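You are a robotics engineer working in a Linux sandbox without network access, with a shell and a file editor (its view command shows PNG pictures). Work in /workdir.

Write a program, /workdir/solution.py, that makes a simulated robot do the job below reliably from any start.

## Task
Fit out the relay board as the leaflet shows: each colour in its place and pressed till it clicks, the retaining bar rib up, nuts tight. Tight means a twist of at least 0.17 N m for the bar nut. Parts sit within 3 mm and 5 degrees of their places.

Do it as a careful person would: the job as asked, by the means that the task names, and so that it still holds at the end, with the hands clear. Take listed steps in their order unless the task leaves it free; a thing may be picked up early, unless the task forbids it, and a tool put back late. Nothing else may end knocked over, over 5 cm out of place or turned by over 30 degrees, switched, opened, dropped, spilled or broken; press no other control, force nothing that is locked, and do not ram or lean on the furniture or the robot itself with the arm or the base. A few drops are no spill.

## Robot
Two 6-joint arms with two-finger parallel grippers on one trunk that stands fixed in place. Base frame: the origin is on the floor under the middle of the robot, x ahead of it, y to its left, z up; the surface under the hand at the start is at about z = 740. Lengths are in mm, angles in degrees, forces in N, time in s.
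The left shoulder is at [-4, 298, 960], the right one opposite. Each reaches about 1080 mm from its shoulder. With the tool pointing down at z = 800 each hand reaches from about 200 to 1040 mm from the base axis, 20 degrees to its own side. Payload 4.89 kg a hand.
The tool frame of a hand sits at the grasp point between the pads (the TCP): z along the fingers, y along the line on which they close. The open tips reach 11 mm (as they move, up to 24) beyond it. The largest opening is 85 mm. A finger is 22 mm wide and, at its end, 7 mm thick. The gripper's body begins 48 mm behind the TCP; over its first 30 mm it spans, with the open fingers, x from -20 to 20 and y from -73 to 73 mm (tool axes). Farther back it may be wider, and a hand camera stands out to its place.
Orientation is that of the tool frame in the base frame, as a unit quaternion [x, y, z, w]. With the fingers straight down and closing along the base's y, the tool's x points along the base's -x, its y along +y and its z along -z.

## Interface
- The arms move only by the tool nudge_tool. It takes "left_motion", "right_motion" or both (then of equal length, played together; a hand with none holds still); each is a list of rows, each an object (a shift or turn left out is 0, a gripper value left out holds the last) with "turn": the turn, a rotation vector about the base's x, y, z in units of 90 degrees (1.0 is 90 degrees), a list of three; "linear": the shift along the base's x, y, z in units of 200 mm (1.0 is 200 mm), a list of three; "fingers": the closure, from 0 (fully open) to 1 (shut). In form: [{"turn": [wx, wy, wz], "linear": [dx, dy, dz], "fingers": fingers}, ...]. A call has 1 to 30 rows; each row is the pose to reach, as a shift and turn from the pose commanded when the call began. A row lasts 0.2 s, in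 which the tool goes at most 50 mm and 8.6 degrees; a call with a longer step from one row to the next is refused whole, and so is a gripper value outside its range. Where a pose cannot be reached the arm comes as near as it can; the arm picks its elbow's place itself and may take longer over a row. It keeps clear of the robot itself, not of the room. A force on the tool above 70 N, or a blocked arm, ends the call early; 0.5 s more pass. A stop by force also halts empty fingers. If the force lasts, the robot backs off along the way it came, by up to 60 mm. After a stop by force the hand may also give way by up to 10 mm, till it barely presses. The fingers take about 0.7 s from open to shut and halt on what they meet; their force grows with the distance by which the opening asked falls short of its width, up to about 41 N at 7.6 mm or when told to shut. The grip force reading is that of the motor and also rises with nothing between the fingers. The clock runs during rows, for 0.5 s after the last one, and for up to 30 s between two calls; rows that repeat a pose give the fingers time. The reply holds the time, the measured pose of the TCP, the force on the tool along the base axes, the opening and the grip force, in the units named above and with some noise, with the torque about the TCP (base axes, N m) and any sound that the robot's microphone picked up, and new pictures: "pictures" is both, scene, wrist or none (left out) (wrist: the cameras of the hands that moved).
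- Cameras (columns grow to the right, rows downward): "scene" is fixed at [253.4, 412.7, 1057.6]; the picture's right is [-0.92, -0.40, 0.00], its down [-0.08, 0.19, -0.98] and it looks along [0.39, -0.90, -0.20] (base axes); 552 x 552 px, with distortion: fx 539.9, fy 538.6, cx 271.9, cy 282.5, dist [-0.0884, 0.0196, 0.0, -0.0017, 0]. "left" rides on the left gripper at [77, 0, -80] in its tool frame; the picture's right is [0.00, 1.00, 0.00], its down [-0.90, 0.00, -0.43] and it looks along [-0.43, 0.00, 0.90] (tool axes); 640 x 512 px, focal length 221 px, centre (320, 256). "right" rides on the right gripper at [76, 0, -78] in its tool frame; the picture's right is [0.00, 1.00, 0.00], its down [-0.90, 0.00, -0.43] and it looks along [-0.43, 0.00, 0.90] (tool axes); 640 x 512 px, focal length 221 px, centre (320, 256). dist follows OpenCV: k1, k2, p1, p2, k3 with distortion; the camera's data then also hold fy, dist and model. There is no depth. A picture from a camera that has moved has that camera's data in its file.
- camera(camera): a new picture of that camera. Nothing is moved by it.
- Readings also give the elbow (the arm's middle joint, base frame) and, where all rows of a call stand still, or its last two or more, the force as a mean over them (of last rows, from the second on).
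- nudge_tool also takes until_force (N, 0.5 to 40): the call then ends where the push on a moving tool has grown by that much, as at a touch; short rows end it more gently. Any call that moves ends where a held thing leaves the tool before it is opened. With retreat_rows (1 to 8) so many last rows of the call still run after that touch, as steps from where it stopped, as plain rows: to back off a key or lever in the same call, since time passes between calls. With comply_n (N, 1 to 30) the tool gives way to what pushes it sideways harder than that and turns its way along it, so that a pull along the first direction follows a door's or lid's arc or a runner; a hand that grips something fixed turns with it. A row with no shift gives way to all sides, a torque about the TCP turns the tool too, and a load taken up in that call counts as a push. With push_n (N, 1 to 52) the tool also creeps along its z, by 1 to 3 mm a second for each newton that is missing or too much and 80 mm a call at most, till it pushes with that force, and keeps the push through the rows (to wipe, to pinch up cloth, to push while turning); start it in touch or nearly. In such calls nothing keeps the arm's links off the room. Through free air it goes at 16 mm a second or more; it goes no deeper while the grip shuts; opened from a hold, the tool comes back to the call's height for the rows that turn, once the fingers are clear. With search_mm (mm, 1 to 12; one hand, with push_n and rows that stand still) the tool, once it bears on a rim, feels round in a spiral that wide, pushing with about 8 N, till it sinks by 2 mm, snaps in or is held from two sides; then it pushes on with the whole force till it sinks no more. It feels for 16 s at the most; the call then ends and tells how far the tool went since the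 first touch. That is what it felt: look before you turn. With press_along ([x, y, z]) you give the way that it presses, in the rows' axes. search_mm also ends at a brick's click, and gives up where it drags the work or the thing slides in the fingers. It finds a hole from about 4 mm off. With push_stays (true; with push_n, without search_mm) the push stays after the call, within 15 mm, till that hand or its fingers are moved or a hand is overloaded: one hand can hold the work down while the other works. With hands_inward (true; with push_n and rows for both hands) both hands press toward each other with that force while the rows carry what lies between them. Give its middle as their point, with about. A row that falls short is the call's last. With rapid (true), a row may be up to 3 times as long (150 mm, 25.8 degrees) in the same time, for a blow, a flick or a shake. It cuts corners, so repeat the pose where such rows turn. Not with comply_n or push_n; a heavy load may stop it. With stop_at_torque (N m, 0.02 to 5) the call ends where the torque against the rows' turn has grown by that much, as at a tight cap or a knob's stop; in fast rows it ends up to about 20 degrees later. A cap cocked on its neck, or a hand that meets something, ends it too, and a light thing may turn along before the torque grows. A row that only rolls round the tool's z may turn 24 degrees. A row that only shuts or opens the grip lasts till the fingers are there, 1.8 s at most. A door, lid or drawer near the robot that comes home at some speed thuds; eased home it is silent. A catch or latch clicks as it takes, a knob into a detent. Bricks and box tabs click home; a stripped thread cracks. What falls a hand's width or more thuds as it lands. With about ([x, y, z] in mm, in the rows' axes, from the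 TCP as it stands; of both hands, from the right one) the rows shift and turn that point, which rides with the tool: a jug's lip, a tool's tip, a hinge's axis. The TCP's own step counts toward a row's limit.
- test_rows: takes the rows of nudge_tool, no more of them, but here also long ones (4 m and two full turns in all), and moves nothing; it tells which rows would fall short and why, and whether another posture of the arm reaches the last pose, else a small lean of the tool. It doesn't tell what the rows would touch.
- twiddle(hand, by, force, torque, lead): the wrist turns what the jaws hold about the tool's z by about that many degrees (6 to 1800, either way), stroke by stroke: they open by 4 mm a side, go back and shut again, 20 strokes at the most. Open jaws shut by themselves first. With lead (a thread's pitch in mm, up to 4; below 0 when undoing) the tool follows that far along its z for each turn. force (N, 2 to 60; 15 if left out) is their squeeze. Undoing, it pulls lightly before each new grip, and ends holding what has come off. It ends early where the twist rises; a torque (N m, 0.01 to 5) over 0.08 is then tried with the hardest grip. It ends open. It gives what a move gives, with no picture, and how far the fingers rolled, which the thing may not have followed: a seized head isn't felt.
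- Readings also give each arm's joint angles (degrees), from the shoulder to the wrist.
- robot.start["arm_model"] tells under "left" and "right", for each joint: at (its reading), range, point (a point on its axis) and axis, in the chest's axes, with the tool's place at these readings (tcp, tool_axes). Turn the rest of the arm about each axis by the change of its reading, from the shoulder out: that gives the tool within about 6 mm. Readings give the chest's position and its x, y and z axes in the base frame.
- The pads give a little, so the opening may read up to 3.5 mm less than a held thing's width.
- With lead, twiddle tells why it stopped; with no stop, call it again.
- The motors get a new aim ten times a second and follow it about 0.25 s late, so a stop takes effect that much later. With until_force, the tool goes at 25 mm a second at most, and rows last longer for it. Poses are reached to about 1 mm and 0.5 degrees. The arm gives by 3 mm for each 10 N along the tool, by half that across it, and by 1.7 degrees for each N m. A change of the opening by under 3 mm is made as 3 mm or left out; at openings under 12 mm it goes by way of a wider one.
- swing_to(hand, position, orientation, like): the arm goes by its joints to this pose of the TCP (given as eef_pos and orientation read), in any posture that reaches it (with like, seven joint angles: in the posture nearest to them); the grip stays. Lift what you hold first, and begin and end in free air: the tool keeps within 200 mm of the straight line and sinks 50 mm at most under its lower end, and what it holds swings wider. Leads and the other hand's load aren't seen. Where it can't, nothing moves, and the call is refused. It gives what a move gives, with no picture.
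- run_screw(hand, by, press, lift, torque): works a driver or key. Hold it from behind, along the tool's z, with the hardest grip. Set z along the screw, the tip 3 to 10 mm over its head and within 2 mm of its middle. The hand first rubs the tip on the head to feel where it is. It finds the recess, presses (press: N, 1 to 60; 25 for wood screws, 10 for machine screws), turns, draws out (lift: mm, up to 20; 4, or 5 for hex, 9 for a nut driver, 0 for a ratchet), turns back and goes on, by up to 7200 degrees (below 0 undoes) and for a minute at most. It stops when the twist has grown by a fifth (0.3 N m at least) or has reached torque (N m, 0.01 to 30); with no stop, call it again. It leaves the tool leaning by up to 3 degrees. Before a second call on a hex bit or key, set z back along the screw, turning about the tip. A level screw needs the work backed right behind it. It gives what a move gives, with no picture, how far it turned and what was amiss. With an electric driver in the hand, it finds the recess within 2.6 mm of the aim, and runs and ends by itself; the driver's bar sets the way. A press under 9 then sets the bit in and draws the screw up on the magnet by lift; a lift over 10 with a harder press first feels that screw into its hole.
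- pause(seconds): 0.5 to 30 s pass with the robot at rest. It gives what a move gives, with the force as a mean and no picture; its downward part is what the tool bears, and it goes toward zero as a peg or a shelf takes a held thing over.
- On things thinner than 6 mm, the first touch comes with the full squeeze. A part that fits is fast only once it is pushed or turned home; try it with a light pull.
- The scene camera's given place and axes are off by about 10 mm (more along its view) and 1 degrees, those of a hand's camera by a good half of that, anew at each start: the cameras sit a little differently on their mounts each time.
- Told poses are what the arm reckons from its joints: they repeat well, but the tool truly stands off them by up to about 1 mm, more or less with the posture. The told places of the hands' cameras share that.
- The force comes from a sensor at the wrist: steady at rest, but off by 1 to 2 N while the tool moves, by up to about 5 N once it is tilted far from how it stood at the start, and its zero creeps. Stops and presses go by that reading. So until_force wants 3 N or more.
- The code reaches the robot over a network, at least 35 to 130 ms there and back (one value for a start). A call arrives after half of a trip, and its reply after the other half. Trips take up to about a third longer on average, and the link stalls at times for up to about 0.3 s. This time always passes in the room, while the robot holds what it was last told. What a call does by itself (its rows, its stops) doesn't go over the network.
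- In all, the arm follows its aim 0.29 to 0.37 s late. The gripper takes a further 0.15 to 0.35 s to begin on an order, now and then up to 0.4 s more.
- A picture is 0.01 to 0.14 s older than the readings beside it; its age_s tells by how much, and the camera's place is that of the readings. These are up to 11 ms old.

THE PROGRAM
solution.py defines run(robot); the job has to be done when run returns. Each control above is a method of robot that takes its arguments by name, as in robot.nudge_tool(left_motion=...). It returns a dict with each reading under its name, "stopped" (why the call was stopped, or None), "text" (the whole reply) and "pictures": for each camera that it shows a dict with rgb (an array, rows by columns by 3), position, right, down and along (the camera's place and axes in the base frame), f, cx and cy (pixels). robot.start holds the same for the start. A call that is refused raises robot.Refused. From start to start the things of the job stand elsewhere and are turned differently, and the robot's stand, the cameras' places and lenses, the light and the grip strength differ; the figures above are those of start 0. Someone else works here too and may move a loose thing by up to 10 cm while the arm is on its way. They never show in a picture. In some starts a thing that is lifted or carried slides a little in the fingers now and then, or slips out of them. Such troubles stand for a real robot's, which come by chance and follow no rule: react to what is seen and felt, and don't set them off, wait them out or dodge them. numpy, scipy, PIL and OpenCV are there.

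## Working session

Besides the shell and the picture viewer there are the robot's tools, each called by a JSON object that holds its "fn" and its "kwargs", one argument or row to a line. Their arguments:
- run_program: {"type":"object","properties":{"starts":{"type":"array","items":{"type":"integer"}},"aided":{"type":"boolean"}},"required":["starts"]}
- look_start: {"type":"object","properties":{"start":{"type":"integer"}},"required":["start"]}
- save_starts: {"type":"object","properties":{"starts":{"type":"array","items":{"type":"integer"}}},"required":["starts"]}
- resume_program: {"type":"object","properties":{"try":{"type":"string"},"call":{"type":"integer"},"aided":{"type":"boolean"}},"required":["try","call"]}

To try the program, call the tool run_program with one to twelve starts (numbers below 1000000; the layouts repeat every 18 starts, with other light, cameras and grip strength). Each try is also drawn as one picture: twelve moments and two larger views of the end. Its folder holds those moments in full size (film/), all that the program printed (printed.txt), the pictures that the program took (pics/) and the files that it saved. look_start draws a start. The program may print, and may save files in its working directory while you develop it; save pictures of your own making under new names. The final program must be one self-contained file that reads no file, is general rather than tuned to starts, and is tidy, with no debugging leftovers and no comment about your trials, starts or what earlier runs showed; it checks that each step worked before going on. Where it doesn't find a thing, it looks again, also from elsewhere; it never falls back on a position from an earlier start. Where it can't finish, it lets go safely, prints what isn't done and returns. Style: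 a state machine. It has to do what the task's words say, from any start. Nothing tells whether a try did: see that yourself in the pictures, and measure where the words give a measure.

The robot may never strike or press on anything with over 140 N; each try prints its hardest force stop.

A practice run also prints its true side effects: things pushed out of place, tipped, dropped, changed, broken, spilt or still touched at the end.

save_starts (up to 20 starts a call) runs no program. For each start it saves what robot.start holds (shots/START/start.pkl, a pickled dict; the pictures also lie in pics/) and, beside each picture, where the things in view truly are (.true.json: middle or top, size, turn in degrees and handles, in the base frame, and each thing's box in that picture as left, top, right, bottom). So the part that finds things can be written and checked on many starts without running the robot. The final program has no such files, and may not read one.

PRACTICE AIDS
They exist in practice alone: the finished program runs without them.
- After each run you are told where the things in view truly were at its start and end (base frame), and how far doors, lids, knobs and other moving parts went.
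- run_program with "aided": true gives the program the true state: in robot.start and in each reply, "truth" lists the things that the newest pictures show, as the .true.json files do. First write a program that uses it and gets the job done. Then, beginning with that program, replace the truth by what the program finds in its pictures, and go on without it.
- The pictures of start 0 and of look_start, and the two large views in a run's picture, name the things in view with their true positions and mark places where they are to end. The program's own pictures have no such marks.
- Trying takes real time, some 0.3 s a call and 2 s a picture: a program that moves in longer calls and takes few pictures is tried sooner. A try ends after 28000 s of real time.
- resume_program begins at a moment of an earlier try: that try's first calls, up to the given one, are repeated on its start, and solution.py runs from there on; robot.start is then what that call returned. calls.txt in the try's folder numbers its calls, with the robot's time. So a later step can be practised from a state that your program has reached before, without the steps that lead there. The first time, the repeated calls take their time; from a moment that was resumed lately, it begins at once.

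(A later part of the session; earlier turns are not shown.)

```bash
cd /workdir && sed -n 1,700p solution.py
```

```text
"""Fit out the relay board as its leaflet shows.

One arm does the job and the other is parked.  The board is found first and serves to calibrate
the hand camera.  The table is then surveyed, and a state machine takes the leaflet's steps in
their order: look at the part, stand it up on a free spot if it needs that, take it from above,
fit it, and check the result.  Lengths are in mm and angles in degrees; poses are 4 x 4 matrices.
"""
import collections
import functools
import itertools
import math
from dataclasses import dataclass, field, replace
from typing import NamedTuple

import cv2
import numpy as np
from scipy import ndimage
from scipy.optimize import least_squares
from scipy.spatial.transform import Rotation


# ---------------------------------------------------------------------------------- geometry

X, Y, Z = np.eye(3)


class Trouble(Exception):
    """A step did not work."""


def shift(x=0.0, y=0.0, z=0.0):
    """Pure translations; the arguments broadcast."""
    offset = np.stack(np.broadcast_arrays(x, y, z), -1)
    pose = np.tile(np.eye(4), offset.shape[:-1] + (1, 1))
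    pose[..., :3, 3] = offset
    return pose


def spin(vector):
    """Pure rotations from rotation vectors."""
    vector = np.asarray(vector, float)
    pose = np.tile(np.eye(4), vector.shape[:-1] + (1, 1))
    matrix = Rotation.from_rotvec(vector.reshape(-1, 3), degrees=True).as_matrix()
    pose[..., :3, :3] = matrix.reshape(vector.shape[:-1] + (3, 3))
    return pose


def turn(axis, angle):
    """Pure rotations about one axis; the angle broadcasts."""
    return spin(np.asarray(angle, float)[..., None] * axis)


def frame(x_axis, y_axis, z_axis, origin):
    pose = shift(*np.moveaxis(np.asarray(origin, float), -1, 0))
    pose[..., :3, :3] = np.stack([x_axis, y_axis, z_axis], -1)
    return pose


def invert(pose):
    return np.linalg.inv(pose)


def place(pose, points):
    """Points (n x 3) carried by one pose or by a stack of poses."""
    return points @ np.swapaxes(pose[..., :3, :3], -1, -2) + pose[..., None, :3, 3]


def origin(pose):
    return pose[..., :3, 3]


def heading(pose):
    return np.degrees(np.arctan2(pose[..., 1, 0], pose[..., 0, 0]))


def turn_between(first, second):
    """The rotation vector that leads from one pose to the other."""
    return Rotation.from_matrix(second[:3, :3] @ first[:3, :3].T).as_rotvec(degrees=True)


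def wrap(angle):
    return (angle + 180) % 360 - 180


def length(vectors):
    return np.linalg.norm(vectors, axis=-1)


def unit(vectors):
    return vectors / np.maximum(length(vectors)[..., None], 1e-9)


def dot(first, second):
    return (first * second).sum(-1)


def grid(*axes):
    """Every combination of the given values, as one array for each axis."""
    return [axis.ravel() for axis in np.meshgrid(*axes, indexing='ij')]


def rectangle(half_x, half_y, z=0.0):
    return np.array([[-half_x, -half_y, z], [half_x, -half_y, z],
                     [half_x, half_y, z], [-half_x, half_y, z]])


def circle(radius, z=0.0, sides=20):
    angles = np.arange(sides) * 2 * np.pi / sides
    return np.c_[radius * np.cos(angles), radius * np.sin(angles), np.full(sides, z)]


def skin(first, second, spacing):
    """Points all over the convex solid that lies between two matching outlines."""
    def line(a, b):
        return np.linspace(a, b, math.ceil(length(b - a).max() / spacing) + 1)

    patches = [line(line(first[k - 1], first[k]), np.linspace(
        second[k - 1], second[k], len(line(first[k - 1], first[k])))) for k in range(len(first))]
    for outline in (first, second):
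        rim = np.vstack([line(outline[k - 1], outline[k]) for k in range(len(outline))])
        patches.append(line(rim, np.broadcast_to(outline.mean(0), rim.shape)))
    points = np.vstack([patch.reshape(-1, 3) for patch in patches])
    return points[np.unique(np.round(points / (0.6 * spacing)), axis=0, return_index=True)[1]]


DOWN = turn(Y, 180.0)


# -------------------------------------------------------------------------------------- arms

FULL_OPENING = 85.0
SHOULDER_BULK = ((0, 153), (260, 230))   # balls that the wrist keeps out of: how far down, and radius


def tip_reach(opening):
    """How far the fingertips reach beyond the TCP; the fingers ride on 57.5 mm links."""
    return math.sqrt(57.5 ** 2 - (opening / 2 - 5.7) ** 2) - 33.2


def finger_solids(opening):
    """The pads and their backs, each as the two outlines that it lies between."""
    inner, tip = opening / 2, tip_reach(opening)

    def section(half_x, near, far, z):
        return rectangle(half_x, (far - near) / 2, z) + Y * (inner + (near + far) / 2)

    solids = [(section(11, 0, 7.5, tip), section(11, 0, 7.5, tip - 38)),
              (section(8, 5, 8, tip - 14), section(13.5, 2, 20, tip - 42))]
    return solids + [(a * [1, -1, 1], b * [1, -1, 1]) for a, b in solids]


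def body_solids(opening):
    """The finger links, the gripper's body and the plug of its lead."""
    inner, tip = opening / 2, tip_reach(opening)
    link = (rectangle(19.5, 15.5, tip - 41) + Y * (inner + 16.5), rectangle(19.5, 30, -90) + Y * 39)
    return [link, (link[0] * [1, -1, 1], link[1] * [1, -1, 1]),
            (rectangle(20, 30, -48), rectangle(30, 36, -78)),
            (circle(39, -78, 12), circle(40, -150, 12)),
            (rectangle(14, 15, -82) - 43 * X, rectangle(14, 15, -122) - 43 * X)]


def camera_solid():
    """The hand camera's case, with room for how differently it may sit."""
    seat = shift(77, 0, -80) @ turn(Y, -25.5)
    return place(seat, rectangle(15, 15, 2)), place(seat, rectangle(15, 15, -38))


@functools.cache
def hand_points(opening):
    """Points all over the fingers, and all over the rest of the hand."""
    return (np.vstack([skin(*solid, 2.5) for solid in finger_solids(opening)]),
            np.vstack([skin(*solid, 8.0) for solid in body_solids(opening) + [camera_solid()]]))


class Arm:
    """One arm: its kinematics, its last readings and its motion."""

    def __init__(self, robot, hand):
        self.robot, self.hand = robot, hand
        model = robot.start['arm_model'][hand]
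        points, axes = np.array(model['point']), np.array(model['axis'])
        self.chest = frame(*np.array(robot.start['chest axes']), robot.start['chest position'])
        self.side = 1.0 if hand == 'right' else -1.0
        self.shoulder = place(self.chest, points[:1])[0]
        self.upper_arm = length(np.cross(points[3] - points[1], axes[1]))
        self.forearm = length(np.cross(points[4] - points[3], axes[1]))
        self.wrist_width = (points[5] - points[4]) @ axes[1]
        self.wrist_length = length(np.cross(points[6] - points[5], axes[6]))
        self.tool_length = (np.array(model['tcp']) - points[5]) @ np.array(model['tool_axes'][2])
        self.offset = (points[5] - points[0]) @ axes[1]
        self.limits = np.array(model['range'])[[0, 1, 3, 4, 5, 6]] + [3.0, -3.0]
        self.limits[2, 0], self.limits[4] = -20.0, (22.0, 146.0)
        self.missed = []         # poses that the arm has fallen short of
        self.heard_snap = False
        self.read(robot.start)
        picture = robot.start['pictures'][hand]
        camera = frame(picture['right'], picture['down'], picture['along'], picture['position'])
        self.told_mount = invert(self.pose) @ camera
        self.mount = self.told_mount.copy()

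    # readings

    def read(self, reply):
        self.reply = reply
        self.pose = shift(*reply[self.hand + '_eef_pos'])
        self.pose[:3, :3] = Rotation.from_quat(reply[self.hand + '_orientation']).as_matrix()
        self.opening = reply[self.hand + '_opening']
        self.heard_snap |= any(line.startswith('heard') and 'snap' in line
                               for line in reply.get('text', '').splitlines())
        return reply

    def view(self):
        """The hand camera's picture in the last reply."""
        picture = self.reply['pictures'][self.hand]
        axes = np.c_[picture['right'], picture['down'], picture['along']]
        tool = self.pose.copy()
        tool[:3, :3] = Rotation.from_matrix(axes @ self.told_mount[:3, :3].T).as_matrix()
        return View(picture, tool, self.mount, self.opening)

    # kinematics

    def wrist_axes(self, position, direction):
        """The wrist's centre, the axis of the pitch joints and the axis of joint 5."""
        centre = position - self.tool_length * direction
        out = centre - self.shoulder
        radius = np.maximum(length(out[..., :2]), abs(self.offset) + 1)
        bearing = np.arctan2(out[..., 1], out[..., 0]) - np.arcsin(self.offset / radius)
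        pitch_axis = np.stack([-np.sin(bearing), np.cos(bearing), 0 * bearing], -1)
        return centre, pitch_axis, unit(np.cross(pitch_axis, direction))

    def solve(self, pose, slack=0.0):
        """Joint angles, whether the arm can take them, and points along the links.  Poses that are
        only passed through are given some slack, so that there is a way back from any pose."""
        direction = pose[..., :3, 2]
        centre, pitch_axis, back = self.wrist_axes(origin(pose), direction)
        ahead = np.cross(pitch_axis, Z)
        wrist_2 = centre + self.wrist_length * back
        wrist_1 = wrist_2 - self.wrist_width * pitch_axis
        out, up = dot(wrist_1 - self.shoulder, ahead), (wrist_1 - self.shoulder)[..., 2]
        cosine = (out ** 2 + up ** 2 - self.upper_arm ** 2 - self.forearm ** 2) / (
            2 * self.upper_arm * self.forearm)
        bend = np.arccos(np.clip(cosine, -1, 1))
        lift = np.arctan2(out, up) - np.arctan2(
            self.forearm * np.sin(bend), self.upper_arm + self.forearm * np.cos(bend))
        roll = np.arctan2(dot(np.cross(back, pose[..., :3, 0]), direction),
                          dot(back, pose[..., :3, 0]))
        joints = np.degrees(np.stack([
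            self.side * np.arctan2(ahead[..., 1], ahead[..., 0]), lift, bend,
            lift + bend + np.arctan2(-back[..., 2], -dot(back, ahead)),
            np.arccos(np.clip(self.side * dot(pitch_axis, direction), -1, 1)),
            self.side * roll], -1))
        elbow = wrist_1 - self.forearm * (np.sin(lift + bend)[..., None] * ahead
                                          + np.cos(lift + bend)[..., None] * Z)
        ends = [(elbow, wrist_1 + 25 * unit(wrist_1 - elbow), 9),
                (wrist_1 - 45 * self.side * pitch_axis, wrist_2, 5),
                (wrist_2 + 30 * back, centre - 10 * back, 5),
                (centre - 45 * direction, centre + 70 * direction, 4)]
        links = np.concatenate([np.linspace(*link, axis=-2) for link in ends], -2)
        good = (((joints > self.limits[:, 0] - slack) & (joints < self.limits[:, 1] + slack)).all(-1)
                & (np.hypot(out, up) < self.upper_arm + self.forearm - 1 + slack))
        for drop, radius in SHOULDER_BULK:
            good &= length(links[..., 9:, :] - self.shoulder + drop * Z).min(-1) > radius - slack
        for missed in () if slack else self.missed:
            good &= (abs(pose - missed)[..., :3, :] > [0.2, 0.2, 0.2, 40]).any((-1, -2))
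        return joints, good, links

    def blend(self, first, second, fractions):
        """Poses between two poses: straight for the TCP, and even for the last joint."""
        t = np.asarray(fractions, float)[:, None]
        position = origin(first) * (1 - t) + origin(second) * t
        axis = np.cross(first[:3, 2], second[:3, 2])
        angle = math.degrees(math.atan2(length(axis), first[:3, 2] @ second[:3, 2]))
        direction = turn(unit(axis), angle * t[:, 0])[:, :3, :3] @ first[:3, 2]
        rolls = self.solve(np.array([first, second]))[0][:, 5]
        roll = np.radians(self.side * (rolls[0] * (1 - t) + rolls[1] * t))
        back = self.wrist_axes(position, direction)[2]
        x_axis = np.cos(roll) * back + np.sin(roll) * np.cross(direction, back)
        return frame(x_axis, np.cross(direction, x_axis), direction, position)

    def trace(self, first, second, step, angle=7.5):
        """The poses after the first up to the second, in steps no longer than those given."""
        fine = self.blend(first, second, np.linspace(0, 1, 13))
        sweep = 12 * max(length(turn_between(a, b)) for a, b in zip(fine, fine[1:]))
        count = max(math.ceil(max(length(origin(second) - origin(first)) / step, sweep / angle)), 1)
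        return self.blend(first, second, np.arange(1, count + 1) / count)

    # motion

    def call(self, poses, fingers=None, **options):
        """One call of nudge_tool; the poses count from the pose that was last read."""
        rows = [{'linear': ((origin(pose) - origin(self.pose)) / 200).tolist(),
                 'turn': (turn_between(self.pose, pose) / 90).tolist()} for pose in poses]
        if fingers is not None:
            rows = [dict(row, fingers=fingers) for row in rows]
        return self.read(self.robot.nudge_tool(**{self.hand + '_motion': rows}, **options))

    def make_sure_of(self, pose):
        if length(origin(self.pose) - origin(pose)) > 9 or length(turn_between(self.pose, pose)) > 6:
            self.missed.append(pose)
            raise Trouble('a move fell short')

    def follow(self, poses, opening=None, look=False):
        """Go through poses, a row for each.  With look, come to rest and return a view."""
        poses = list(poses) + [poses[-1]] * (2 if look else 0)
        fingers = None if opening is None else closure(opening)
        while poses:
            count = len(poses) if len(poses) <= 23 else min(22, len(poses) - 4)
            batch, poses = poses[:count], poses[count:]
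            options = {'pictures': 'wrist'} if look and not poses else {}
            reply = self.call(batch, fingers, **options)
            if reply['stopped']:
                raise Trouble('a move was stopped: ' + reply['stopped'])
            self.make_sure_of(batch[-1])
        return self.view() if look else None

    def move(self, pose, step=12.0, **options):
        """A straight move."""
        return self.follow(self.trace(self.pose, pose, step), **options)

    def set_fingers(self, opening):
        self.call([self.pose] * 3, closure(opening))

    def feel(self, pose, step, force):
        """Go toward a pose until something is met, and tell whether that happened."""
        poses = self.trace(self.pose, pose, max(step, length(origin(pose) - origin(self.pose)) / 29))
        stop = self.call(poses, until_force=force)['stopped']
        if stop and 'force on the tool changed' not in stop:
            raise Trouble('a move was stopped: ' + stop)
        if not stop:
            self.make_sure_of(pose)
        return bool(stop)

    def feel_round(self, width, force):
        """Feel round in a spiral for the way in, and follow it down till a force bears."""
        self.call([self.pose] * 5, push_n=force, press_along=[0, 0, -1], search_mm=width)

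    def twiddle(self, angle, torque, lead):
        """Turn a nut stroke by stroke.  Tell whether the twist rose to the torque, and how far it went."""
        reply = self.read(self.robot.twiddle(hand=self.hand, by=angle, force=15, torque=torque, lead=lead))
< truncated lines 340-395 >
...ehind(self, things):
        """From now on nothing is seen in or behind these things.  Each is a shape, its pose, and
        whether what lies before it is to be left out as well."""
        ranges, rays = np.full(self.free.shape, 1e4, np.float32), self.rays
        for shape, pose, wholly in things:
            patch = np.zeros(self.free.shape, np.uint8)
            fill_hull(patch, self.project(place(pose, shape.corners)), 1)
            local = place(invert(pose), np.vstack([self.eye, self.eye + rays[patch > 0]]))
            depth = shape.cast(local[0], local[1:])[0]
            depth[np.isfinite(depth) & wholly] = 1
            ranges[patch > 0] = np.minimum(ranges[patch > 0], np.where(depth > 0, depth, 1e4))
        self.ranges = cv2.erode(ranges, disc(1)) - 2

    def sees(self, points):
        pixels = self.project(points)
        seen = sample(self.free, pixels) > 0.99
        if self.ranges is not None:
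            seen &= length(points - self.eye) < sample(self.ranges, np.round(pixels))
        return seen

    @property
    def rays(self):
        """The direction in which each pixel looks."""
        rows, columns = np.indices(self.free.shape, np.float32)
        local = np.stack([columns - self.centre[0], rows - self.centre[1], 0 * rows + self.focal], -1)
        return unit(local) @ self.camera[:3, :3].T

    @property
    def rgb(self):
        return self.pixels.astype(np.float32)

    @property
    def smooth(self):
        return cv2.GaussianBlur(self.rgb, (0, 0), 0.7)

    @functools.lru_cache(6)
    def tones(self):
        """The picture on a scale on which edges count alike in light and in shade."""
        tones = np.sqrt(self.smooth / self.palette.white + 0.02)
        return 2.5 * tones - 1.5 * tones.mean(-1, keepdims=True)

    @functools.lru_cache(24)
    def likeness(self, colour):
        return self.palette.likeness(self.smooth, colour).astype(np.float32)

    @functools.lru_cache(6)
    def part_maps(self, colour):
        """How much each pixel looks like a colour, and how little like the table."""
        return cv2.merge([self.likeness(colour), 1 - self.likeness('table')])


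# ------------------------------------------------------------------------------------- board
# The board's frame lies on the middle of its face, with x toward the relays and y to the left.

TABLE_LEVEL = 740.0      # as told; it is measured before anything is taken
BOARD_HEIGHT = 14.0
BOARD_HALF = (77.0, 130.0)
CIRCUIT_HALF = (70.0, 118.0)
RIM_HEIGHT, RIM_WIDTH = 6.5, 3.2
RIM_REFLECTION = 4.0     # the rims seem to reach this far into the glossy face
STUD_HEIGHT = 62.0
STUDS = [np.array([42.2, y, 0.0]) for y in (108.0, -108.0)]


@dataclass
class Socket:
    name: str
    centre: np.ndarray
    half: tuple


SOCKETS = [Socket(f'{letter}{k + 1}', np.array([x, ((count - 1) / 2 - k) * pitch, 0]), half)
           for letter, count, x, pitch, half in (('K', 4, 42.2, 48.0, (15.0, 11.9)),
                                                 ('F', 3, -4.7, 55.0, (8.1, 13.0)),
                                                 ('X', 4, -47.4, 52.0, (8.8, 13.2)))
           for k in range(count)]


def guess_board(views, middle, span, level, cell):
    """The likeliest pose of the board, and how well its green face matches there."""
    steps = np.arange(-span, span + 1, cell)
    points = np.stack(np.meshgrid(middle[0] + steps, middle[1] + steps, [level]), -1)[:, :, 0]
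    total, seen = 0.0, 0.0
    for view in views:
        pixels = view.project(points)
        red, green, blue = np.moveaxis(sample(view.rgb, pixels), -1, 0)
        weight = sample(view.free, pixels) * (green > 30) / length(points - view.eye) ** 4
        total, seen = total + weight * (green - (red + blue) / 2) / (green + 10), seen + weight
    greenness = total / np.maximum(seen, 1e-20)
    greenness[seen == 0] = np.median(greenness[seen > 0])
    greenness = np.clip(greenness, -0.05, 0.5).astype(np.float32)
    half = int(160 / cell)
    best = np.full(greenness.shape, -1.0)
    best_angle = np.zeros(greenness.shape)
    for angle in np.arange(-180.0, 180.0, cell):
        pattern = np.full((2 * half + 1,) * 2, 0.13, np.float32)
        layers = [(rectangle(*BOARD_HALF), 0.0), (rectangle(*CIRCUIT_HALF), 0.35)]
        for socket in SOCKETS:
            layers += [(rectangle(*socket.half) + socket.centre, 0.0),
                       (rectangle(*np.subtract(socket.half, 4.5)) + socket.centre, 0.3)]
        for outline, value in layers:
            fill_hull(pattern, place(turn(Z, angle), outline)[:, :2] / cell + half, value)
        padded = np.pad(greenness, half, constant_values=np.median(greenness))
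        match = cv2.matchTemplate(padded, cv2.GaussianBlur(pattern, (0, 0), 1.0),
                                  cv2.TM_CCOEFF_NORMED)
        best_angle[match > best] = angle
        best = np.maximum(best, match)
    index = np.unravel_index(best.argmax(), best.shape)
    return shift(*points[index]) @ turn(Z, best_angle[index]), best[index]


def match_socket(view, board, socket, reach):
    """The pixel of an empty socket's middle, and how well the picture matches there."""
    pose, fine = board @ shift(*socket.centre), 6
    inner = np.subtract(socket.half, RIM_WIDTH)
    rings = [place(pose, rectangle(*half, z)) for half in (socket.half, inner)
             for z in (-RIM_REFLECTION, RIM_HEIGHT)]
    pixels = view.project(np.array(rings))
    low = np.floor(pixels.min((0, 1))).astype(int) - 3
    size = np.ceil(pixels.max((0, 1))).astype(int) + 4 - low
    window = (slice(low[1] - reach, low[1] + size[1] + reach),
              slice(low[0] - reach, low[0] + size[0] + reach))
    if (low < reach).any() or (low + size + reach > view.free.shape[::-1]).any() \
            or view.free[window].min() < 1:
        return None, 0.0
    outer_foot, outer_top, inner_foot, inner_top = (pixels - low + 0.5) * fine - 0.5
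    pattern = np.ones(size[::-1] * fine, np.float32)
    for first, second, shade in ((outer_foot, outer_top, 0.0), (inner_foot, inner_top, 0.0),
                                 (outer_top, inner_top, 0.4)):
        for k in range(4):
            fill_hull(pattern, np.array([first[k - 1], first[k], second[k], second[k - 1]]), shade)
    pattern = cv2.GaussianBlur(cv2.resize(pattern, size, interpolation=cv2.INTER_AREA), (0, 0), 1.2)
    match = cv2.matchTemplate(np.float32(view.pixels[window][..., 1]), pattern, cv2.TM_CCOEFF_NORMED)
    row, column = np.unravel_index(match.argmax(), match.shape)
    if not (0 < row < 2 * reach and 0 < column < 2 * reach):
        return None, 0.0
    peak = [at + 0.5 * (before - after) / (before - 2 * top + after) for at, (before, top, after)
            in ((column, match[row, column - 1:column + 2]), (row, match[row - 1:row + 2, column]))]
    return view.project(origin(pose) + Z * RIM_HEIGHT / 2) + peak - reach, match.max()


def socket_sightings(view, board, reach):
    """The empty sockets that a view shows well: their middles on the board, and their pixels."""
    matches = [(socket, *match_socket(view, board, socket, reach)) for socket in SOCKETS]
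    good = [(socket.centre + Z * RIM_HEIGHT / 2, pixel) for socket, pixel, quality in matches
            if quality > 0.6]
    return np.reshape([g[0] for g in good], (-1, 3)), np.reshape([g[1] for g in good], (-1, 2))


def board_in_view(view, board, reach=7):
    """The board's pose as one view has it, and on how many sockets that rests."""
    for reach in (reach, 3):
        points, pixels = socket_sightings(view, board, reach)
        if len(points) < 4:
            return board, 0

        def moved(change, start=board):
            return start @ shift(*change[:3]) @ turn(Z, change[3])

        fit = least_squares(lambda c: (view.project(place(moved(c), points)) - pixels).ravel(),
                            np.zeros(4), loss='cauchy', f_scale=0.7)
        board = moved(fit.x)
    return board, int((length(fit.fun.reshape(-1, 2)) < 1.5).sum())


def board_near(view, board):
    """The same where the board's place is known only roughly, and its turn not at all."""
    guess, _ = guess_board([view], origin(board), 190, origin(board)[2], 2.0)
    return best_fit(board_in_view(view, guess @ turn(Z, angle)) for angle in (0, 180))


def calibrate(views, boards, mount, level=None):
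    """The camera's mount and the board's pose that agree best with all views of the sockets,
    and with the board's level if that has been felt."""
    board, start = boards[0], mount
    for _ in range(3):
        sightings = [socket_sightings(view, own, 3) for view, own in zip(views, boards)]

        def moved(change, mount=mount, board=board):
            return (mount @ shift(*change[:3]) @ spin(change[3:6]),
                    board @ shift(*change[6:9]) @ turn(Z, change[9]))

        def errors(change):
            seat, pose = moved(change)
            misses = [(view.project(place(pose, points), view.tool @ seat) - pixels).ravel()
                      for view, (points, pixels) in zip(views, sightings)]
            felt = np.full(30, 0.0 if level is None else origin(pose)[2] - level)
            return np.concatenate(misses + [(origin(seat) - origin(start)) / 40, felt])

        fit = least_squares(errors, np.zeros(10), loss='soft_l1', f_scale=0.4)
        mount, board = moved(fit.x)
        for view in views:
            view.set_mount(mount)
        boards = [board] * len(views)
    return mount, board


# ----------------------------------------------------------------------------------- colours

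HUES = {'red': 3.0, 'brown': 22.0, 'orange': 24.0, 'yellow': 45.0, 'green': 110.0, 'blue': 221.0}
TABLE_COLOUR = np.array([0.878, 1.0, 0.905])


def ramp(value, zero, one):
    return np.clip((value - zero) / (one - zero), 0, 1)


def chroma(rgb):
    """Hue and colourfulness as a complex number; glare changes neither."""
    red, green, blue = np.moveaxis(rgb, -1, 0)
    return red - (green + blue) / 2 + 0.866j * (green - blue)


class Palette:
    """Tells colours apart in the light of the day, which the table round the board shows."""

    def __init__(self, views, board):
        x, y = grid(np.arange(-200.0, 170, 8), np.arange(-300.0, 300, 8))
        points = place(board, np.c_[x, y, 0 * x - BOARD_HEIGHT][(abs(x) > 95) | (abs(y) > 150)])
        table = np.median(np.vstack([sample(view.rgb, view.project(points[view.sees(points)]))
                                     for view in views]), 0)
        self.white = (table / TABLE_COLOUR).astype(np.float32)

    def likeness(self, rgb, colour):
        """How much each pixel looks like a colour, from 0 to 1."""
        rgb = rgb / self.white
        light, colourful = rgb.mean(-1), chroma(rgb)
        tint = colourful / (light + 0.01)
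        noise = 0.008 / (light + 0.02)
        if colour == 'table':
            off = abs(tint - chroma(TABLE_COLOUR) / TABLE_COLOUR.mean())
            return ramp(off - noise, 0.075, 0.035) * ramp(light, 0.22, 0.36)
        if colour == 'white':
            return ramp(abs(tint - (0.065 + 0.085j)), 0.095, 0.05) * ramp(light, 0.35, 0.55)
        if colour not in HUES:
            dark, bright = {'black': (-1, 0.72), 'grey': (0.5, 1.7), 'metal': (0.35, 9)}[colour]
            return (ramp(abs(tint) - noise, 0.08, 0.035) * ramp(light - dark, 0, 0.15)
                    * ramp(bright - light, 0, 0.15))
        off = abs(wrap(np.degrees(np.angle(colourful)) - HUES[colour]))
        like = ramp(off, 15, 8) * ramp(abs(tint), 0.17, 0.28)
        vivid = ramp(np.maximum(abs(tint) / 0.85, abs(colourful) / 0.66), 0.88, 1.1)
        return like * {'orange': vivid, 'brown': 1 - vivid}.get(colour, 1)


# ------------------------------------------------------------------------------------- parts
# A part's frame lies on the middle of its underside as it is fitted: z up, and y across its
# wide side.

def prism(outline, low, high):
    return outline + Z * low, outline + Z * high


class Shape:
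    """Convex solids, each either in the part's own colour or in some other."""

    def __init__(self, own, other=()):
        self.solids = list(own) + list(other)
        self.own = np.arange(len(self.solids)) < len(own)
        self.corners = np.vstack([np.vstack(solid) for solid in self.solids])
        self.middle = (self.corners.min(0) + self.corners.max(0)) / 2
        self.radius = length(self.corners - self.middle).max()
        self.planes, edges = [], []
        for low, high in self.solids:
            outward = unit(np.cross(np.roll(low, -1, 0) - low, Z))
            self.planes.append((np.vstack([outward, -Z, Z]),
                                np.r_[dot(outward, low), -low[0, 2], high[0, 2]]))
            for k in range(len(low)):
                for a, b, faces in ((low[k - 1], low[k], (outward[k - 1], -Z)),
                                    (high[k - 1], high[k], (outward[k - 1], Z)),
                                    (low[k], high[k], (outward[k - 1], outward[k]))):
                    count = round(length(b - a) / max(2.0, self.radius / 30))
                    edges += [(a + (b - a) * (n + 0.5) / count, unit(b - a), *faces)
                              for n in range(count)]
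        self.edges = np.array(edges)
        self.surface = np.vstack([skin(*solid, 3.0) for solid in self.solids])
        self.probes = np.vstack([self.corners, self.surface[::len(self.surface) // 60]])

    def cast(self, eye, points):
        """Where the rays from an eye through points first meet the shape (1 is at the point),
        and which solid they meet."""
        depths = []
        for normals, offsets in self.planes:
            rate = (points - eye) @ normals.T + 1e-9
            reach = (offsets - normals @ eye) / rate
            enter = np.where(rate < 0, reach, -np.inf).max(1)
            depths.append(np.where(enter < np.where(rate > 0, reach, np.inf).min(1), enter, np.inf))
        return np.min(depths, 0), np.argmin(depths, 0)

    def mirrored(self, eye, points, solids):
        """Where the rays from an eye go that are mirrored at points on given solids."""
        normals, rays = np.zeros(points.shape), unit(points - eye)
        for k, (outward, offsets) in enumerate(self.planes):
            normals[solids == k] = outward[(points[solids == k] @ outward.T - offsets).argmax(1)]
        return rays - 2 * dot(rays, normals)[:, None] * normals

    def visible_edges(self, eye):
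        """Points on the outline and on the sharp edges that an eye sees, and their directions."""
        points, along, first, second = np.moveaxis(self.edges, 1, 0)
        facing = np.array([dot(eye - points, first), dot(eye - points, second)]) > 0
        drawn = (facing[0] != facing[1]) | facing.all(0) & (dot(first, second) < 0.5)
        drawn[drawn] = self.cast(eye, points[drawn])[0] > 1 - 0.4 / length(eye - self.middle)
        return points[drawn], along[drawn]


@dataclass(eq=False)
class Kind:
```

```bash
cd /workdir && sed -n 338,398p solution.py
```

```text
        """Turn a nut stroke by stroke.  Tell whether the twist rose to the torque, and how far it went."""
        reply = self.read(self.robot.twiddle(hand=self.hand, by=angle, force=15, torque=torque, lead=lead))
        return 'rose to the torque' in (reply['stopped'] or ''), reply.get('fingers rolled', 0.0)


def closure(opening):
    return float(np.interp(opening, [0, 17.1, 27.9, 42, 63.9, FULL_OPENING],
                           [1, 0.8, 0.67, 0.5, 0.25, 0]))


# ------------------------------------------------------------------------------------- views

def sample(image, pixels, fill=0.0):
    """An image's values at fractional pixels of any shape."""
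    flat = pixels.reshape(-1, 2).astype(np.float32)
    padded = np.pad(flat, ((0, 1024 - len(flat) % 1024), (0, 0))).reshape(-1, 1024, 2)
    values = cv2.remap(image, padded, None, cv2.INTER_LINEAR, borderValue=(fill,) * 4)
    return values.reshape(-1, *image.shape[2:])[:len(flat)].reshape(
        pixels.shape[:-1] + image.shape[2:])


def fill_hull(image, pixels, value):
    """Paint the convex hull of fractional pixels."""
    hull = cv2.convexHull(np.round(np.clip(pixels, -5000, 5000) * 16).astype(np.int32))
    cv2.fillConvexPoly(image, hull, value, cv2.LINE_8, 4)


def disc(radius):
    size = 2 * int(round(radius)) + 1
    return cv2.getStructuringElement(cv2.MORPH_ELLIPSE, (size, size))


class View:
    """A picture from a hand camera, with the pose of the tool that carried it."""

    def __init__(self, picture, tool, mount, opening, palette=None):
        self.pixels = np.asarray(picture['rgb'], np.uint8)
        self.focal = picture['f']
        self.centre = np.array([picture['cx'], picture['cy']]) - 0.5
        self.tool, self.opening, self.palette = tool, opening, palette
        self.ranges = None
        self.set_mount(mount)

    def set_mount(self, mount):
        """Place the camera on the tool, and work out which pixels the hand leaves free."""
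        self.camera = self.tool @ mount
        self.eye = origin(self.camera)
        hand = np.zeros(self.pixels.shape[:2], np.uint8)
        for solid in finger_solids(self.opening) + body_solids(self.opening):
            fill_hull(hand, self.project(place(self.tool, np.vstack(solid))), 1)
        self.free = 1 - cv2.dilate(hand, disc(4)).astype(np.float32)

    def project(self, points, camera=None):
        camera = self.camera if camera is None else camera
        local = (points - origin(camera)) @ camera[:3, :3]
        return self.focal * local[..., :2] / np.maximum(local[..., 2:], 1.0) + self.centre

    def hide_behind(self, things):
        """From now on nothing is seen in or behind these things.  Each is a shape, its pose, and
        whether what lies before it is to be left out as well."""
        ranges, rays = np.full(self.free.shape, 1e4, np.float32), self.rays
```

```bash
cd /workdir && sed -n 699,1180p solution.py
```

```text
@dataclass(eq=False)
class Kind:
    name: str
    shape: Shape
    size: tuple          # width along x and y of what the fingers hold, and the height of its top
    grip_from: float     # the height at which that begins
    tips: float          # the height of the fingertips on it while it is fitted
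    rating: float        # what a true sighting of it is rated at the least
    round: bool = False
    reversible: bool = False

    def middle(self, pose):
        return place(pose, self.shape.middle[None])[..., 0, :]

    def rests(self):
        """The poses in which it can rest on a level face, with its middle over the origin, and
        for each the turn after which it looks the same."""
        ways = [(X, 0, 180), (Y, -90, 360), (X, 90, 360), (X, 180, 180)]
        if self.round:
            ways = [(X, 0, 0), (Y, -90, 180)] if self.reversible else [(X, 0, 0), ways[1], (X, 180, 0)]
        return [(self.standing(turn(axis, angle)), period) for axis, angle, period in ways]

    def standing(self, attitude):
        """Its pose in an attitude, with its middle over the origin and its lowest corner level with that."""
        pose = attitude @ shift(*-self.shape.middle)
        return shift(z=-place(pose, self.shape.corners)[:, 2].min()) @ pose

    def turns(self):
        """The turns about its own z after which it looks the same."""
        return turn(Z, np.arange(0.0, 360, 15 if self.round else 180))

    def readings(self, pose):
        """The poses that a sighting may stand for: either end of a reversible part is a top."""
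        if not self.reversible:
            return [pose]
        ways = [pose, pose @ shift(z=self.size[2]) @ turn(X, 180)]
        return sorted((way for way in ways if way[2, 2] > -0.6), key=lambda way: -way[2, 2])


def block(width, depth, low, high):
    return prism(rectangle(width / 2, depth / 2), low, high)


def hole(diameter, depth, x=0.0):
    return prism(circle(diameter / 2, sides=8) + X * x, -0.05, depth + 0.05)


BAR_WIDTH, PLATE_THICKNESS = 24.0, 5.0
RELAY = Kind('relay', Shape([block(21, 28, 7, 40.5)], [block(17, 23.5, 0, 7)]),
             size=(21.0, 28.0, 40.5), grip_from=7.0, tips=19.0, rating=1.08)
FUSE = Kind('fuse', Shape([block(13, 25, 7, 26.5)], [block(9.5, 20, 0, 7)]),
            size=(13.0, 25.0, 26.5), grip_from=7.0, tips=12.0, rating=1.0)
TERMINAL = Kind('terminal', Shape([block(16, 23, 7, 23.5), block(11, 20, 0, 7)],
                                  [block(11.1, 15, 1, 6), block(3.4, 19, 23, 23.55)]),
                size=(16.0, 23.0, 23.5), grip_from=7.0, tips=11.0, rating=0.85)
PILLAR = Kind('pillar', Shape([prism(circle(8), 0, 45)], [hole(6.6, 45)]),
              size=(16.0, 16.0, 45.0), grip_from=0.0, tips=24.0, rating=0.95, round=True, reversible=True)
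NUT = Kind('nut', Shape([prism(circle(12.2), 5, 16), prism(circle(8), 0, 5)], [hole(5.4, 16)]),
           size=(24.4, 24.4, 16.0), grip_from=5.0, tips=3.0, rating=0.8, round=True)
BAR = Kind('bar', Shape([block(240, BAR_WIDTH, 0, PLATE_THICKNESS), block(140, 14, PLATE_THICKNESS, 14)],
                        [hole(8, PLATE_THICKNESS, x) for x in (-108, 108)]),
           size=(140.0, 14.0, 14.0), grip_from=PLATE_THICKNESS, tips=7.0, rating=0.85)
SLAB = Shape([prism(rectangle(*BOARD_HALF), -BOARD_HEIGHT, 0)])
BOARD_SHAPE = Shape(SLAB.solids
                    + [prism(rectangle(*s.half) + s.centre, 0, RIM_HEIGHT) for s in SOCKETS]
                    + [prism(circle(3.5, sides=8) + stud, 0, STUD_HEIGHT) for stud in STUDS])


@dataclass(eq=False)
class Step:
    """A part that the leaflet asks for, and its place on the board."""
    name: str
    kind: Kind
    colour: str
    place: np.ndarray
    entry: float         # how far above its place it first meets the board

    def __str__(self):
        return f'{self.colour} {self.kind.name} {self.name}'


def leaflet():
    """The leaflet's steps, in their order."""
    plugs = ([(RELAY, colour) for colour in ('orange', 'blue', 'blue', 'orange')]
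             + [(FUSE, colour) for colour in ('red', 'yellow', 'brown')]
             + [(TERMINAL, colour) for colour in ('green', 'green', 'grey', 'green')])
    steps = [Step('in ' + socket.name, kind, colour,
                  shift(*socket.centre) @ turn(Z, 90 * (kind is RELAY)), RIM_HEIGHT)
             for socket, (kind, colour) in zip(SOCKETS, plugs)]
    studs = list(zip(('on the left stud', 'on the right stud'), STUDS))
    steps += [Step(name, PILLAR, 'white', shift(*stud), STUD_HEIGHT) for name, stud in studs]
    level = PILLAR.size[2]
    steps += [Step('on the pillars', BAR, 'metal', shift(STUDS[0][0], 0, level) @ turn(Z, 90),
                   STUD_HEIGHT - level)]
    level += PLATE_THICKNESS
    return steps + [Step(name, NUT, 'black', shift(*stud + Z * level), STUD_HEIGHT - level)
                    for name, stud in studs]


# ---------------------------------------------------------------------- finding parts in views

class Match:
    """Rates poses of a part against one view, by edges and by colours.  What is visible is
    worked out once, so the poses must be near the one that is given."""

    # What the part's colour, and any colour but the table's, count for: round the part, on its
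    # other solids and on its own.
    COLOUR_WEIGHTS = np.array([[-1.0, -0.4], [-0.5, 1.0], [1.0, 0.0]])

    def __init__(self, view, kind, colour, pose):
        self.view, self.maps, self.tones = view, view.part_maps(colour), view.tones()
        shape = kind.shape
        eye = place(invert(pose), view.eye[None])[0]
        points, along = shape.visible_edges(eye)
        seen = view.sees(place(pose, points))
        self.edges = points[seen]
        run = (view.project(place(pose, self.edges + along[seen]))
               - view.project(place(pose, self.edges)))
        self.across = 0.8 * unit(run)[:, ::-1] * [1, -1]
        self.edge_weights = length(run) / max(length(run).sum(), 1e-9)

        ahead = unit(shape.middle - eye)
        first = unit(np.cross(ahead, np.eye(3)[abs(ahead).argmin()] if kind is not BAR else X))
        axes = np.array([first, np.cross(ahead, first)])
        flat = (shape.corners - eye) @ axes.T * (
            length(shape.middle - eye) / ((shape.corners - eye) @ ahead))[:, None]
        steps = [np.arange(low - 5, high + 5, 2.2) for low, high in zip(flat.min(0), flat.max(0))]
        points = shape.middle + np.stack(grid(*steps), -1) @ axes
        depth, solid = shape.cast(eye, points)
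        hit = np.isfinite(depth)
        points[hit] = eye + (points[hit] - eye) * depth[hit, None]
        near = ndimage.binary_dilation(hit.reshape(len(steps[0]), -1), iterations=2).ravel()
        seen = near & view.sees(place(pose, points))
        self.share = (hit & seen).sum() / hit.sum()
        if kind is BAR:          # where it mirrors the table, its colour tells nothing
            seen &= ~hit | (shape.mirrored(eye, points, solid) @ pose[2, :3] > 0)
        self.points = points[seen]
        role = (1 * hit + (hit & shape.own[solid]))[seen]
        self.weights = self.COLOUR_WEIGHTS[role].ravel() / max((role > 0).sum(), 1)

    def edge_strength(self, poses):
        pixels = self.view.project(place(poses, self.edges))
        step = length(sample(self.tones, pixels + self.across) - sample(self.tones, pixels - self.across))
        return step / (step + 0.1) @ self.edge_weights

    def colour_fit(self, poses):
        values = sample(self.maps, self.view.project(place(poses, self.points)))
        return values.reshape(poses.shape[:-2] + (-1,)) @ self.weights

    def __call__(self, poses):
        return self.edge_strength(poses) + 0.7 * self.colour_fit(poses)


def rate(matches, poses):
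    """The mean rating of poses over several views, each by how much of the part it shows."""
    return sum(match.share * match(poses) for match in matches) / max(
        sum(match.share for match in matches), 0.3)


def refine(views, kind, colour, pose, spread, axes=np.eye(4), rounds=9, ground=None):
    """Search round a pose for the best one that rests on the ground, if that is given.  The
    spread tells how far to shift along the given axes and to turn about them."""
    random = np.random.default_rng(0)
    free = np.flatnonzero(spread)
    pivot = shift(*kind.middle(pose) - origin(axes)) @ axes
    count = 30 + 25 * len(free)
    prop = 17 if kind is BAR else 8      # how high something that is not in the ground may hold it up

    def moved(values):
        change = np.zeros(values.shape[:-1] + (6,))
        change[..., free] = values
        return pivot @ shift(*change.T[:3]) @ spin(change[..., 3:]) @ invert(pivot) @ pose

    def merit(poses):
        gap = 0.0 if ground is None else ground.clearance(place(poses, kind.shape.probes))
        return rate(matches, poses) - 0.1 * np.maximum(-gap, 0) - 0.3 * ramp(gap - prop, 0, 20)

    mean, cover = np.zeros(len(free)), np.diag(np.square(spread)[free]).astype(float)
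    for step in range(rounds):
        if step % 3 == 0:
            matches = [Match(view, kind, colour, moved(mean)) for view in views]
        values = np.vstack([mean, random.multivariate_normal(mean, cover, count)])
        best = values[np.argsort(-merit(moved(values)))[:count // 7]]
        cover = 0.25 * cover + 0.75 * (best - mean).T @ (best - mean) / len(best)
        mean = best.mean(0)
    return moved(mean), float(merit(moved(mean)))


def best_fit(fits):
    return max(fits, key=lambda fit: fit[1], default=(None, 0.0))


def flat_guesses(views, kind, colour, spot):
    """Poses of a part that rests flat near a spot, the best rated first."""
    x, y = grid(*[np.arange(-6.0, 7, 2)] * 2)
    guesses = []
    for rest, period in kind.rests:
        for yaw in np.arange(0, max(period, 1), 15):
            pose = shift(*spot) @ turn(Z, yaw) @ rest
            ratings = rate([Match(view, kind, colour, pose) for view in views], shift(x, y) @ pose)
            best = ratings.argmax()
            guesses.append((shift(x[best], y[best]) @ pose, ratings[best]))
    return [pose for pose, _ in sorted(guesses, key=lambda guess: -guess[1])]


def refine_flat(views, kind, colour, pose, distance, angle, rounds=9):
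    """Refine the pose of a part that rests flat."""
    turning = 0 if kind.round and abs(pose[2, 2]) > 0.9 else angle
    return refine(views, kind, colour, pose, (distance, distance, 0, 0, 0, turning), rounds=rounds)


def refine_freely(views, kind, colour, pose, distance, angle, ground, rounds=9):
    """Refine the pose of a part that may lie at any slant."""
    angles = (angle, angle / 6, angle / 6) if kind is BAR else (angle, angle, angle * (not kind.round))
    return refine(views, kind, colour, pose, (distance,) * 3 + angles, pose, rounds, ground)


def fit_flat(views, kind, colour, spot):
    """The best pose of a part that rests flat near a spot, and its rating."""
    pose, _ = best_fit(refine_flat(views[:2], kind, colour, guess, 1.5, 6, 4)
                       for guess in flat_guesses(views[:2], kind, colour, spot)[:5])
    return refine_flat(views, kind, colour, pose, 0.8, 2, 6)


def fit_freely(views, kind, colour, spot, ground):
    """The best pose of a part that lies anyhow on the ground near a spot, and its rating."""
    guesses = [guess for level in ground.levels_near(spot)
               for guess in flat_guesses(views[:3], kind, colour, np.r_[spot[:2], level])[:6]]
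    pose, _ = best_fit(refine_freely(views[:3], kind, colour, guess, 3, 13, ground) for guess in guesses)
    return refine_freely(views, kind, colour, pose, 1, 4, ground)


# ------------------------------------------------------------------------------- the table top
# Maps have cells of 1 mm.  Their frame is the board's, lowered to the table.

MAP_LOW = np.array([-420, -560])
MAP_SIZE = np.array([920, 1360])
CELL = 3                 # of the coarse maps
COARSE = np.moveaxis(np.indices(MAP_SIZE), 0, -1)[::CELL, ::CELL] + MAP_LOW
UNSEEN = 270
LEAFLET_SLOPE = 1.8
LEVELS = (0, 3, 6, 10, 14, 18, 22, 27, 32, 38, 45, 52, 60, 70, 82, 96, 115, 140, 170, 210)


def footprint(points, margin=0):
    """The cells under the hull of some points."""
    cells = np.zeros(MAP_SIZE, np.uint8)
    fill_hull(cells, (points[:, :2] - MAP_LOW)[:, ::-1], 1)
    return cv2.dilate(cells, disc(margin)) > 0


def paint(heights, shape, pose):
    """Raise a map to the top of a shape."""
    corners = place(pose, shape.corners)[:, :2]
    low = np.clip(np.floor(corners.min(0)).astype(int) - MAP_LOW, 0, MAP_SIZE - 1)
    high = np.clip(np.ceil(corners.max(0)).astype(int) - MAP_LOW, 0, MAP_SIZE - 1) + 1
    x, y = grid(*[np.arange(a, b) for a, b in zip(low, high)])
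    far = 1e6
    eye = np.r_[corners.mean(0), far]
    depth = shape.cast(place(invert(pose), eye[None])[0],
                       place(invert(pose), np.c_[x + MAP_LOW[0], y + MAP_LOW[1], 0 * x]))[0]
    heights[x, y] = np.maximum(heights[x, y], np.clip(np.round(far * (1 - depth)), 0, UNSEEN))


class TableMap:
    """How high things on the table can be at the most: nothing stands where a camera has seen
    through to the bare table."""

    def __init__(self, table):
        self.table = table
        self.heights = np.full(MAP_SIZE, UNSEEN, np.int16)
        self.bare = np.zeros(MAP_SIZE, bool)

    def homography(self, view, level):
        """From the map's columns and rows at a level to a view's pixels."""
        lens = np.array([[view.focal, 0, view.centre[0], 0], [0, view.focal, view.centre[1], 0],
                         [0, 0, 1, 0]])
        cells = np.array([[0, 1, MAP_LOW[0]], [1, 0, MAP_LOW[1]], [0, 0, level], [0, 0, 1]])
        return lens @ invert(view.camera) @ self.table @ cells

    def to_map(self, view, mask, level):
        return cv2.warpPerspective(mask, self.homography(view, level), tuple(MAP_SIZE[::-1]),
                                   flags=cv2.INTER_NEAREST | cv2.WARP_INVERSE_MAP) > 0

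    def update(self, view, known):
        """Lower the map where a view shows bare table, and raise it where the view shows
        something that neither the map nor the known heights account for."""
        height = view.eye[2] - origin(self.table)[2]
        levels = [level for level in LEVELS if level < height - 25]
        usable = (view.free > 0.99) & (-view.rays[..., 2] > max(height / 480, 0.4))
        table = view.likeness('table')
        clear = cv2.medianBlur((usable & (table > 0.85)).astype(np.uint8), 3)
        patches = ndimage.label(cv2.morphologyEx(clear, cv2.MORPH_OPEN, disc(1)))[0]
        clear = ((patches > 0) & (np.bincount(patches.ravel())[patches] > 1500)).astype(np.uint8)
        for level in levels[::-1]:
            seen = self.to_map(view, clear, level)
            self.heights[seen & (self.heights > level)] = level
        self.bare |= seen
        standing = np.maximum(self.heights, known)
        hidden = np.zeros_like(clear)
        for level in levels:
            hidden |= cv2.warpPerspective((standing > level).astype(np.uint8),
                                          self.homography(view, level), clear.shape[::-1],
                                          flags=cv2.INTER_NEAREST)
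        new = usable & (table < 0.2) & (cv2.dilate(hidden, disc(4)) == 0)
        new = cv2.morphologyEx(new.astype(np.uint8), cv2.MORPH_OPEN, disc(3))
        for level in levels if new.any() else ():
            if 0 < level <= PILLAR.size[2]:
                self.heights[self.to_map(view, new, level) & (self.heights < level)] = level

    def find_bounds(self):
        """Work out the table's front edge, the walls beside it and the foot of the leaflets."""
        x, y = (np.arange(size) + low for size, low in zip(MAP_SIZE, MAP_LOW))
        self.front = x[self.bare.sum(1) > 100][0]
        rows = self.bare[(x > self.front) & (x < 150)]
        right, left = y[rows.argmax(1)], y[::-1][rows[:, ::-1].argmax(1)]
        self.walls = tuple(
            np.median(edge) + 12 * side if np.percentile(abs(edge - np.median(edge)), 70) < 3
            else 5000.0 * side for edge, side in ((right, -1), (left, 1)))
        covered = ~ndimage.maximum_filter1d(self.bare, 61, axis=0, origin=-30) & (x > 120)[:, None]
        foot = ndimage.median_filter(x[covered.argmax(0)], 101)
        self.ceiling = np.where(x[:, None] > foot, 8 + LEAFLET_SLOPE * (x[:, None] - foot), UNSEEN)
        inside = (y > np.median(right)) & (y < np.median(left))
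        self.open_top = (x[:, None] > self.front) & (x[:, None] < foot) & inside
        beside = (y < self.walls[0] + 16) | (y > self.walls[1] - 16)
        self.ceiling[(x[:, None] < self.front + 3) | beside] = 0
        self.ceiling = np.minimum(self.ceiling, UNSEEN).astype(np.int16)


def evidence(views, table, colour, levels):
    """Coarse maps of how much the views agree on a colour at each of some levels."""
    layers = []
    for level in levels:
        points = place(table, np.dstack([COARSE, np.full(COARSE.shape[:2], level)]))
        total, seen = 0.0, (520.0 / 200) ** -4
        for view in views:
            weight = view.sees(points) * (length(points - view.eye) / 200) ** -4
            total = total + weight * sample(view.likeness(colour), view.project(points))
            seen = seen + weight
        layers.append(total / seen)
    return np.array(layers, np.float32)


def spots_in(found, reach):
    """Yields the middles of the blobs in a coarse map with their strength, the strongest first."""
    while True:
        strength = found.max()
        near = length(COARSE - COARSE.reshape(-1, 2)[found.argmax()]) < reach
        if strength < 0.25:
            return
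        spot = COARSE[near & (found > 0.7 * strength)].mean(0)
        found[near] = 0
        yield np.r_[spot, 0.0], strength


def views_of(views, point, count, radius=22.0):
    """The views that show a place best, and from different sides."""
    ring = point + circle(radius, sides=6)
    ranks = {view: length(view.eye - point) + 0.5 * length((view.eye - point)[:2])
             + 300 * (1 - view.sees(ring).mean()) for view in views if view.sees(point[None])[0]}
    chosen = []
    while ranks and len(chosen) < count:
        chosen.append(min(ranks, key=ranks.get))
        del ranks[chosen[-1]]
        for view in ranks:
            ranks[view] += 100 * (unit(view.eye - point) @ unit(chosen[-1].eye - point) > 0.97)
    return chosen


def blobs(found, where):
    """What stands out in a coarse map in blobs of a part's size, in those cells of the map."""
    wide = cv2.morphologyEx(found, cv2.MORPH_OPEN, np.ones((1, 66 // CELL)))
    return (cv2.GaussianBlur(found, (0, 0), 4 / CELL) - wide) * where[::CELL, ::CELL]


def find_flat(views, table, kind, colour, where, count):
    """The poses of up to so many parts of a kind that rest flat on the table."""
    top = place(kind.rests[0 if kind.round else 1][0], kind.shape.corners)[:, 2].max()
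    found = blobs(evidence(views, table, colour, (11, top - 2)).max(0), where)
    fits = []
    for spot, strength in itertools.islice(spots_in(found, kind.shape.radius), count + 7):
        if len(fits) >= count and strength < 0.6:
            break
        spot = origin(table @ shift(*spot))
        best = views_of(views, spot + Z * top / 2, 3)
        pose, rating = fit_flat(best, kind, colour, spot) if best else (None, 0.0)
        if rating > kind.rating:
            fits.append((pose, rating))
            found[footprint(place(invert(table) @ pose, kind.shape.corners), 8)[::CELL, ::CELL]] = 0
    poses = []
    for pose, _ in sorted(fits, key=lambda fit: -fit[1]):
        if all(length(kind.middle(pose) - kind.middle(other)) > 14 for other in poses):
            poses.append(pose)
    return poses[:count]


def find_stray(views, ground, kind, colour, where):
    """The likeliest pose of a part that may have fallen onto anything, and its rating."""
    levels = np.arange(10, 80, 8)
    above = levels[:, None, None] - ground.heights[::CELL, ::CELL]
    layers = evidence(views, ground.table, colour, levels) * ((above > 5) & (above < 30))
    fits = []
    for spot, _ in itertools.islice(spots_in(blobs(layers.max(0), where), kind.shape.radius), 6):
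        spot = origin(ground.table @ shift(*spot))
        best = views_of(views, np.r_[spot[:2], ground.levels_near(spot)[-1] + 15], 3)
        pose, rating = fit_freely(best, kind, colour, spot, ground) if best else (None, 0.0)
        if rating > 0 and where[ground.cells(kind.middle(pose)[None])[1]]:
            fits.append((pose, rating))
        if best_fit(fits)[1] > kind.rating:
            break
    return best_fit(fits)


def find_bar(views, ground, where):
    """The bar's pose and its rating.  It may rest at a slant, or rolled onto an edge."""
    half, fits = 45, []
    for level in (9, 30, 52):
        found = evidence(views, ground.table, 'metal', (level + 1, level + 13)).max(0)
        best, best_angle = np.zeros(found.shape), np.zeros(found.shape)
        for angle in np.arange(0.0, 180, 2):
            pattern = np.zeros((2 * half + 1,) * 2, np.float32)
            for outline, value in ((rectangle(130, 26), -0.4), (rectangle(118, 12), 1.0)):
                fill_hull(pattern, place(turn(Z, angle), outline)[:, 1::-1] / CELL + half, value)
            match = cv2.filter2D(found, -1, pattern / (pattern > 0).sum()) * where[::CELL, ::CELL]
            best_angle[match > best] = angle
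            best = np.maximum(best, match)
        for _ in range(3):
            peak = np.unravel_index(best.argmax(), best.shape)
            if best[peak] < 0.2 or best_fit(fits)[1] > BAR.rating:
                break
            pose = ground.table @ shift(*COARSE[peak], level) @ turn(Z, best_angle[peak])
            fits.append(fit_bar(views_of(views, origin(pose), 5, 110), pose, ground))
            best[length(COARSE - COARSE[peak]) < 40] = 0
        if best_fit(fits)[1] > BAR.rating:
            break
    return best_fit(fits)


BAR_LIES = (0, 119, -119, 180)       # the rolls in which it rests on a level face


def rolled(pose, roll):
    """A pose of the bar with its plate where it is, but rolled by an angle from lying rib up."""
    along, plate = pose[:3, 0], shift(z=PLATE_THICKNESS / 2)
    across = unit(np.cross(Z, along))
    return frame(along, across, np.cross(along, across), origin(pose @ plate)) @ turn(X, roll) @ invert(plate)


def fit_bar(views, pose, ground):
    """The best pose of the bar near a given one, rolled any way, and its rating."""
    def fitted(guess, spread, rounds):
        fit, rating = refine(views, BAR, 'metal', guess, spread, guess, rounds, ground)
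        return fit, rating - 0.5 * wrong_side_up(views, fit)

    fits = []
    for guesses in ([pose] + [rolled(pose, roll) for roll in (0, 35, -35)],
                    [rolled(pose, roll) for roll in BAR_LIES[1:]]):
        best, _ = best_fit(fits + [fitted(guess, (5, 3, 5, 8, 2.5, 1.2), 9) for guess in guesses])
        slid = best @ shift(np.arange(-40.0, 41, 2))
        best = slid[rate([Match(view, BAR, 'metal', best) for view in views], slid).argmax()]
        fits.append(fitted(best, (1.5, 1, 1.5, 5, 0.7, 0.4), 12))
        if fits[-1][1] > BAR.rating + 0.1:
            break
    best, rating = best_fit(fits)
    roll = min(BAR_LIES, key=lambda roll: length(turn_between(best, rolled(best, roll))))
    lying = fitted(fitted(rolled(best, roll), (5, 2.5, 2.5, 0, 0.7, 0.4), 9)[0], (1, 0.7, 1, 0, 0.5, 0.3), 6)
    return lying if lying[1] > rating - 0.04 else (best, rating)     # a slight roll is hard to tell from none


def wrong_side_up(views, pose):
    """Whether views belie a pose of the bar: the rib draws lines along it, and its underside is plain."""
    x, y = np.meshgrid(np.arange(-60.0, 61, 3), np.arange(-8.0, 9))
    belied = []
    for view in views:
        facing = unit(view.eye - origin(pose)) @ pose[:3, 2]
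        points = place(pose, np.stack([x, y, 0 * x + PLATE_THICKNESS * (facing > 0)], -1))
        tones = sample(view.tones().mean(-1), view.project(points))[:, view.sees(points).all(0)]
        if abs(facing) > 0.7 and tones.shape[1] > 8:
            lined = abs(np.median(2 * tones[2:-2] - tones[4:] - tones[:-4], 1)).max() > 0.02
            belied.append(lined != (facing > 0))
```

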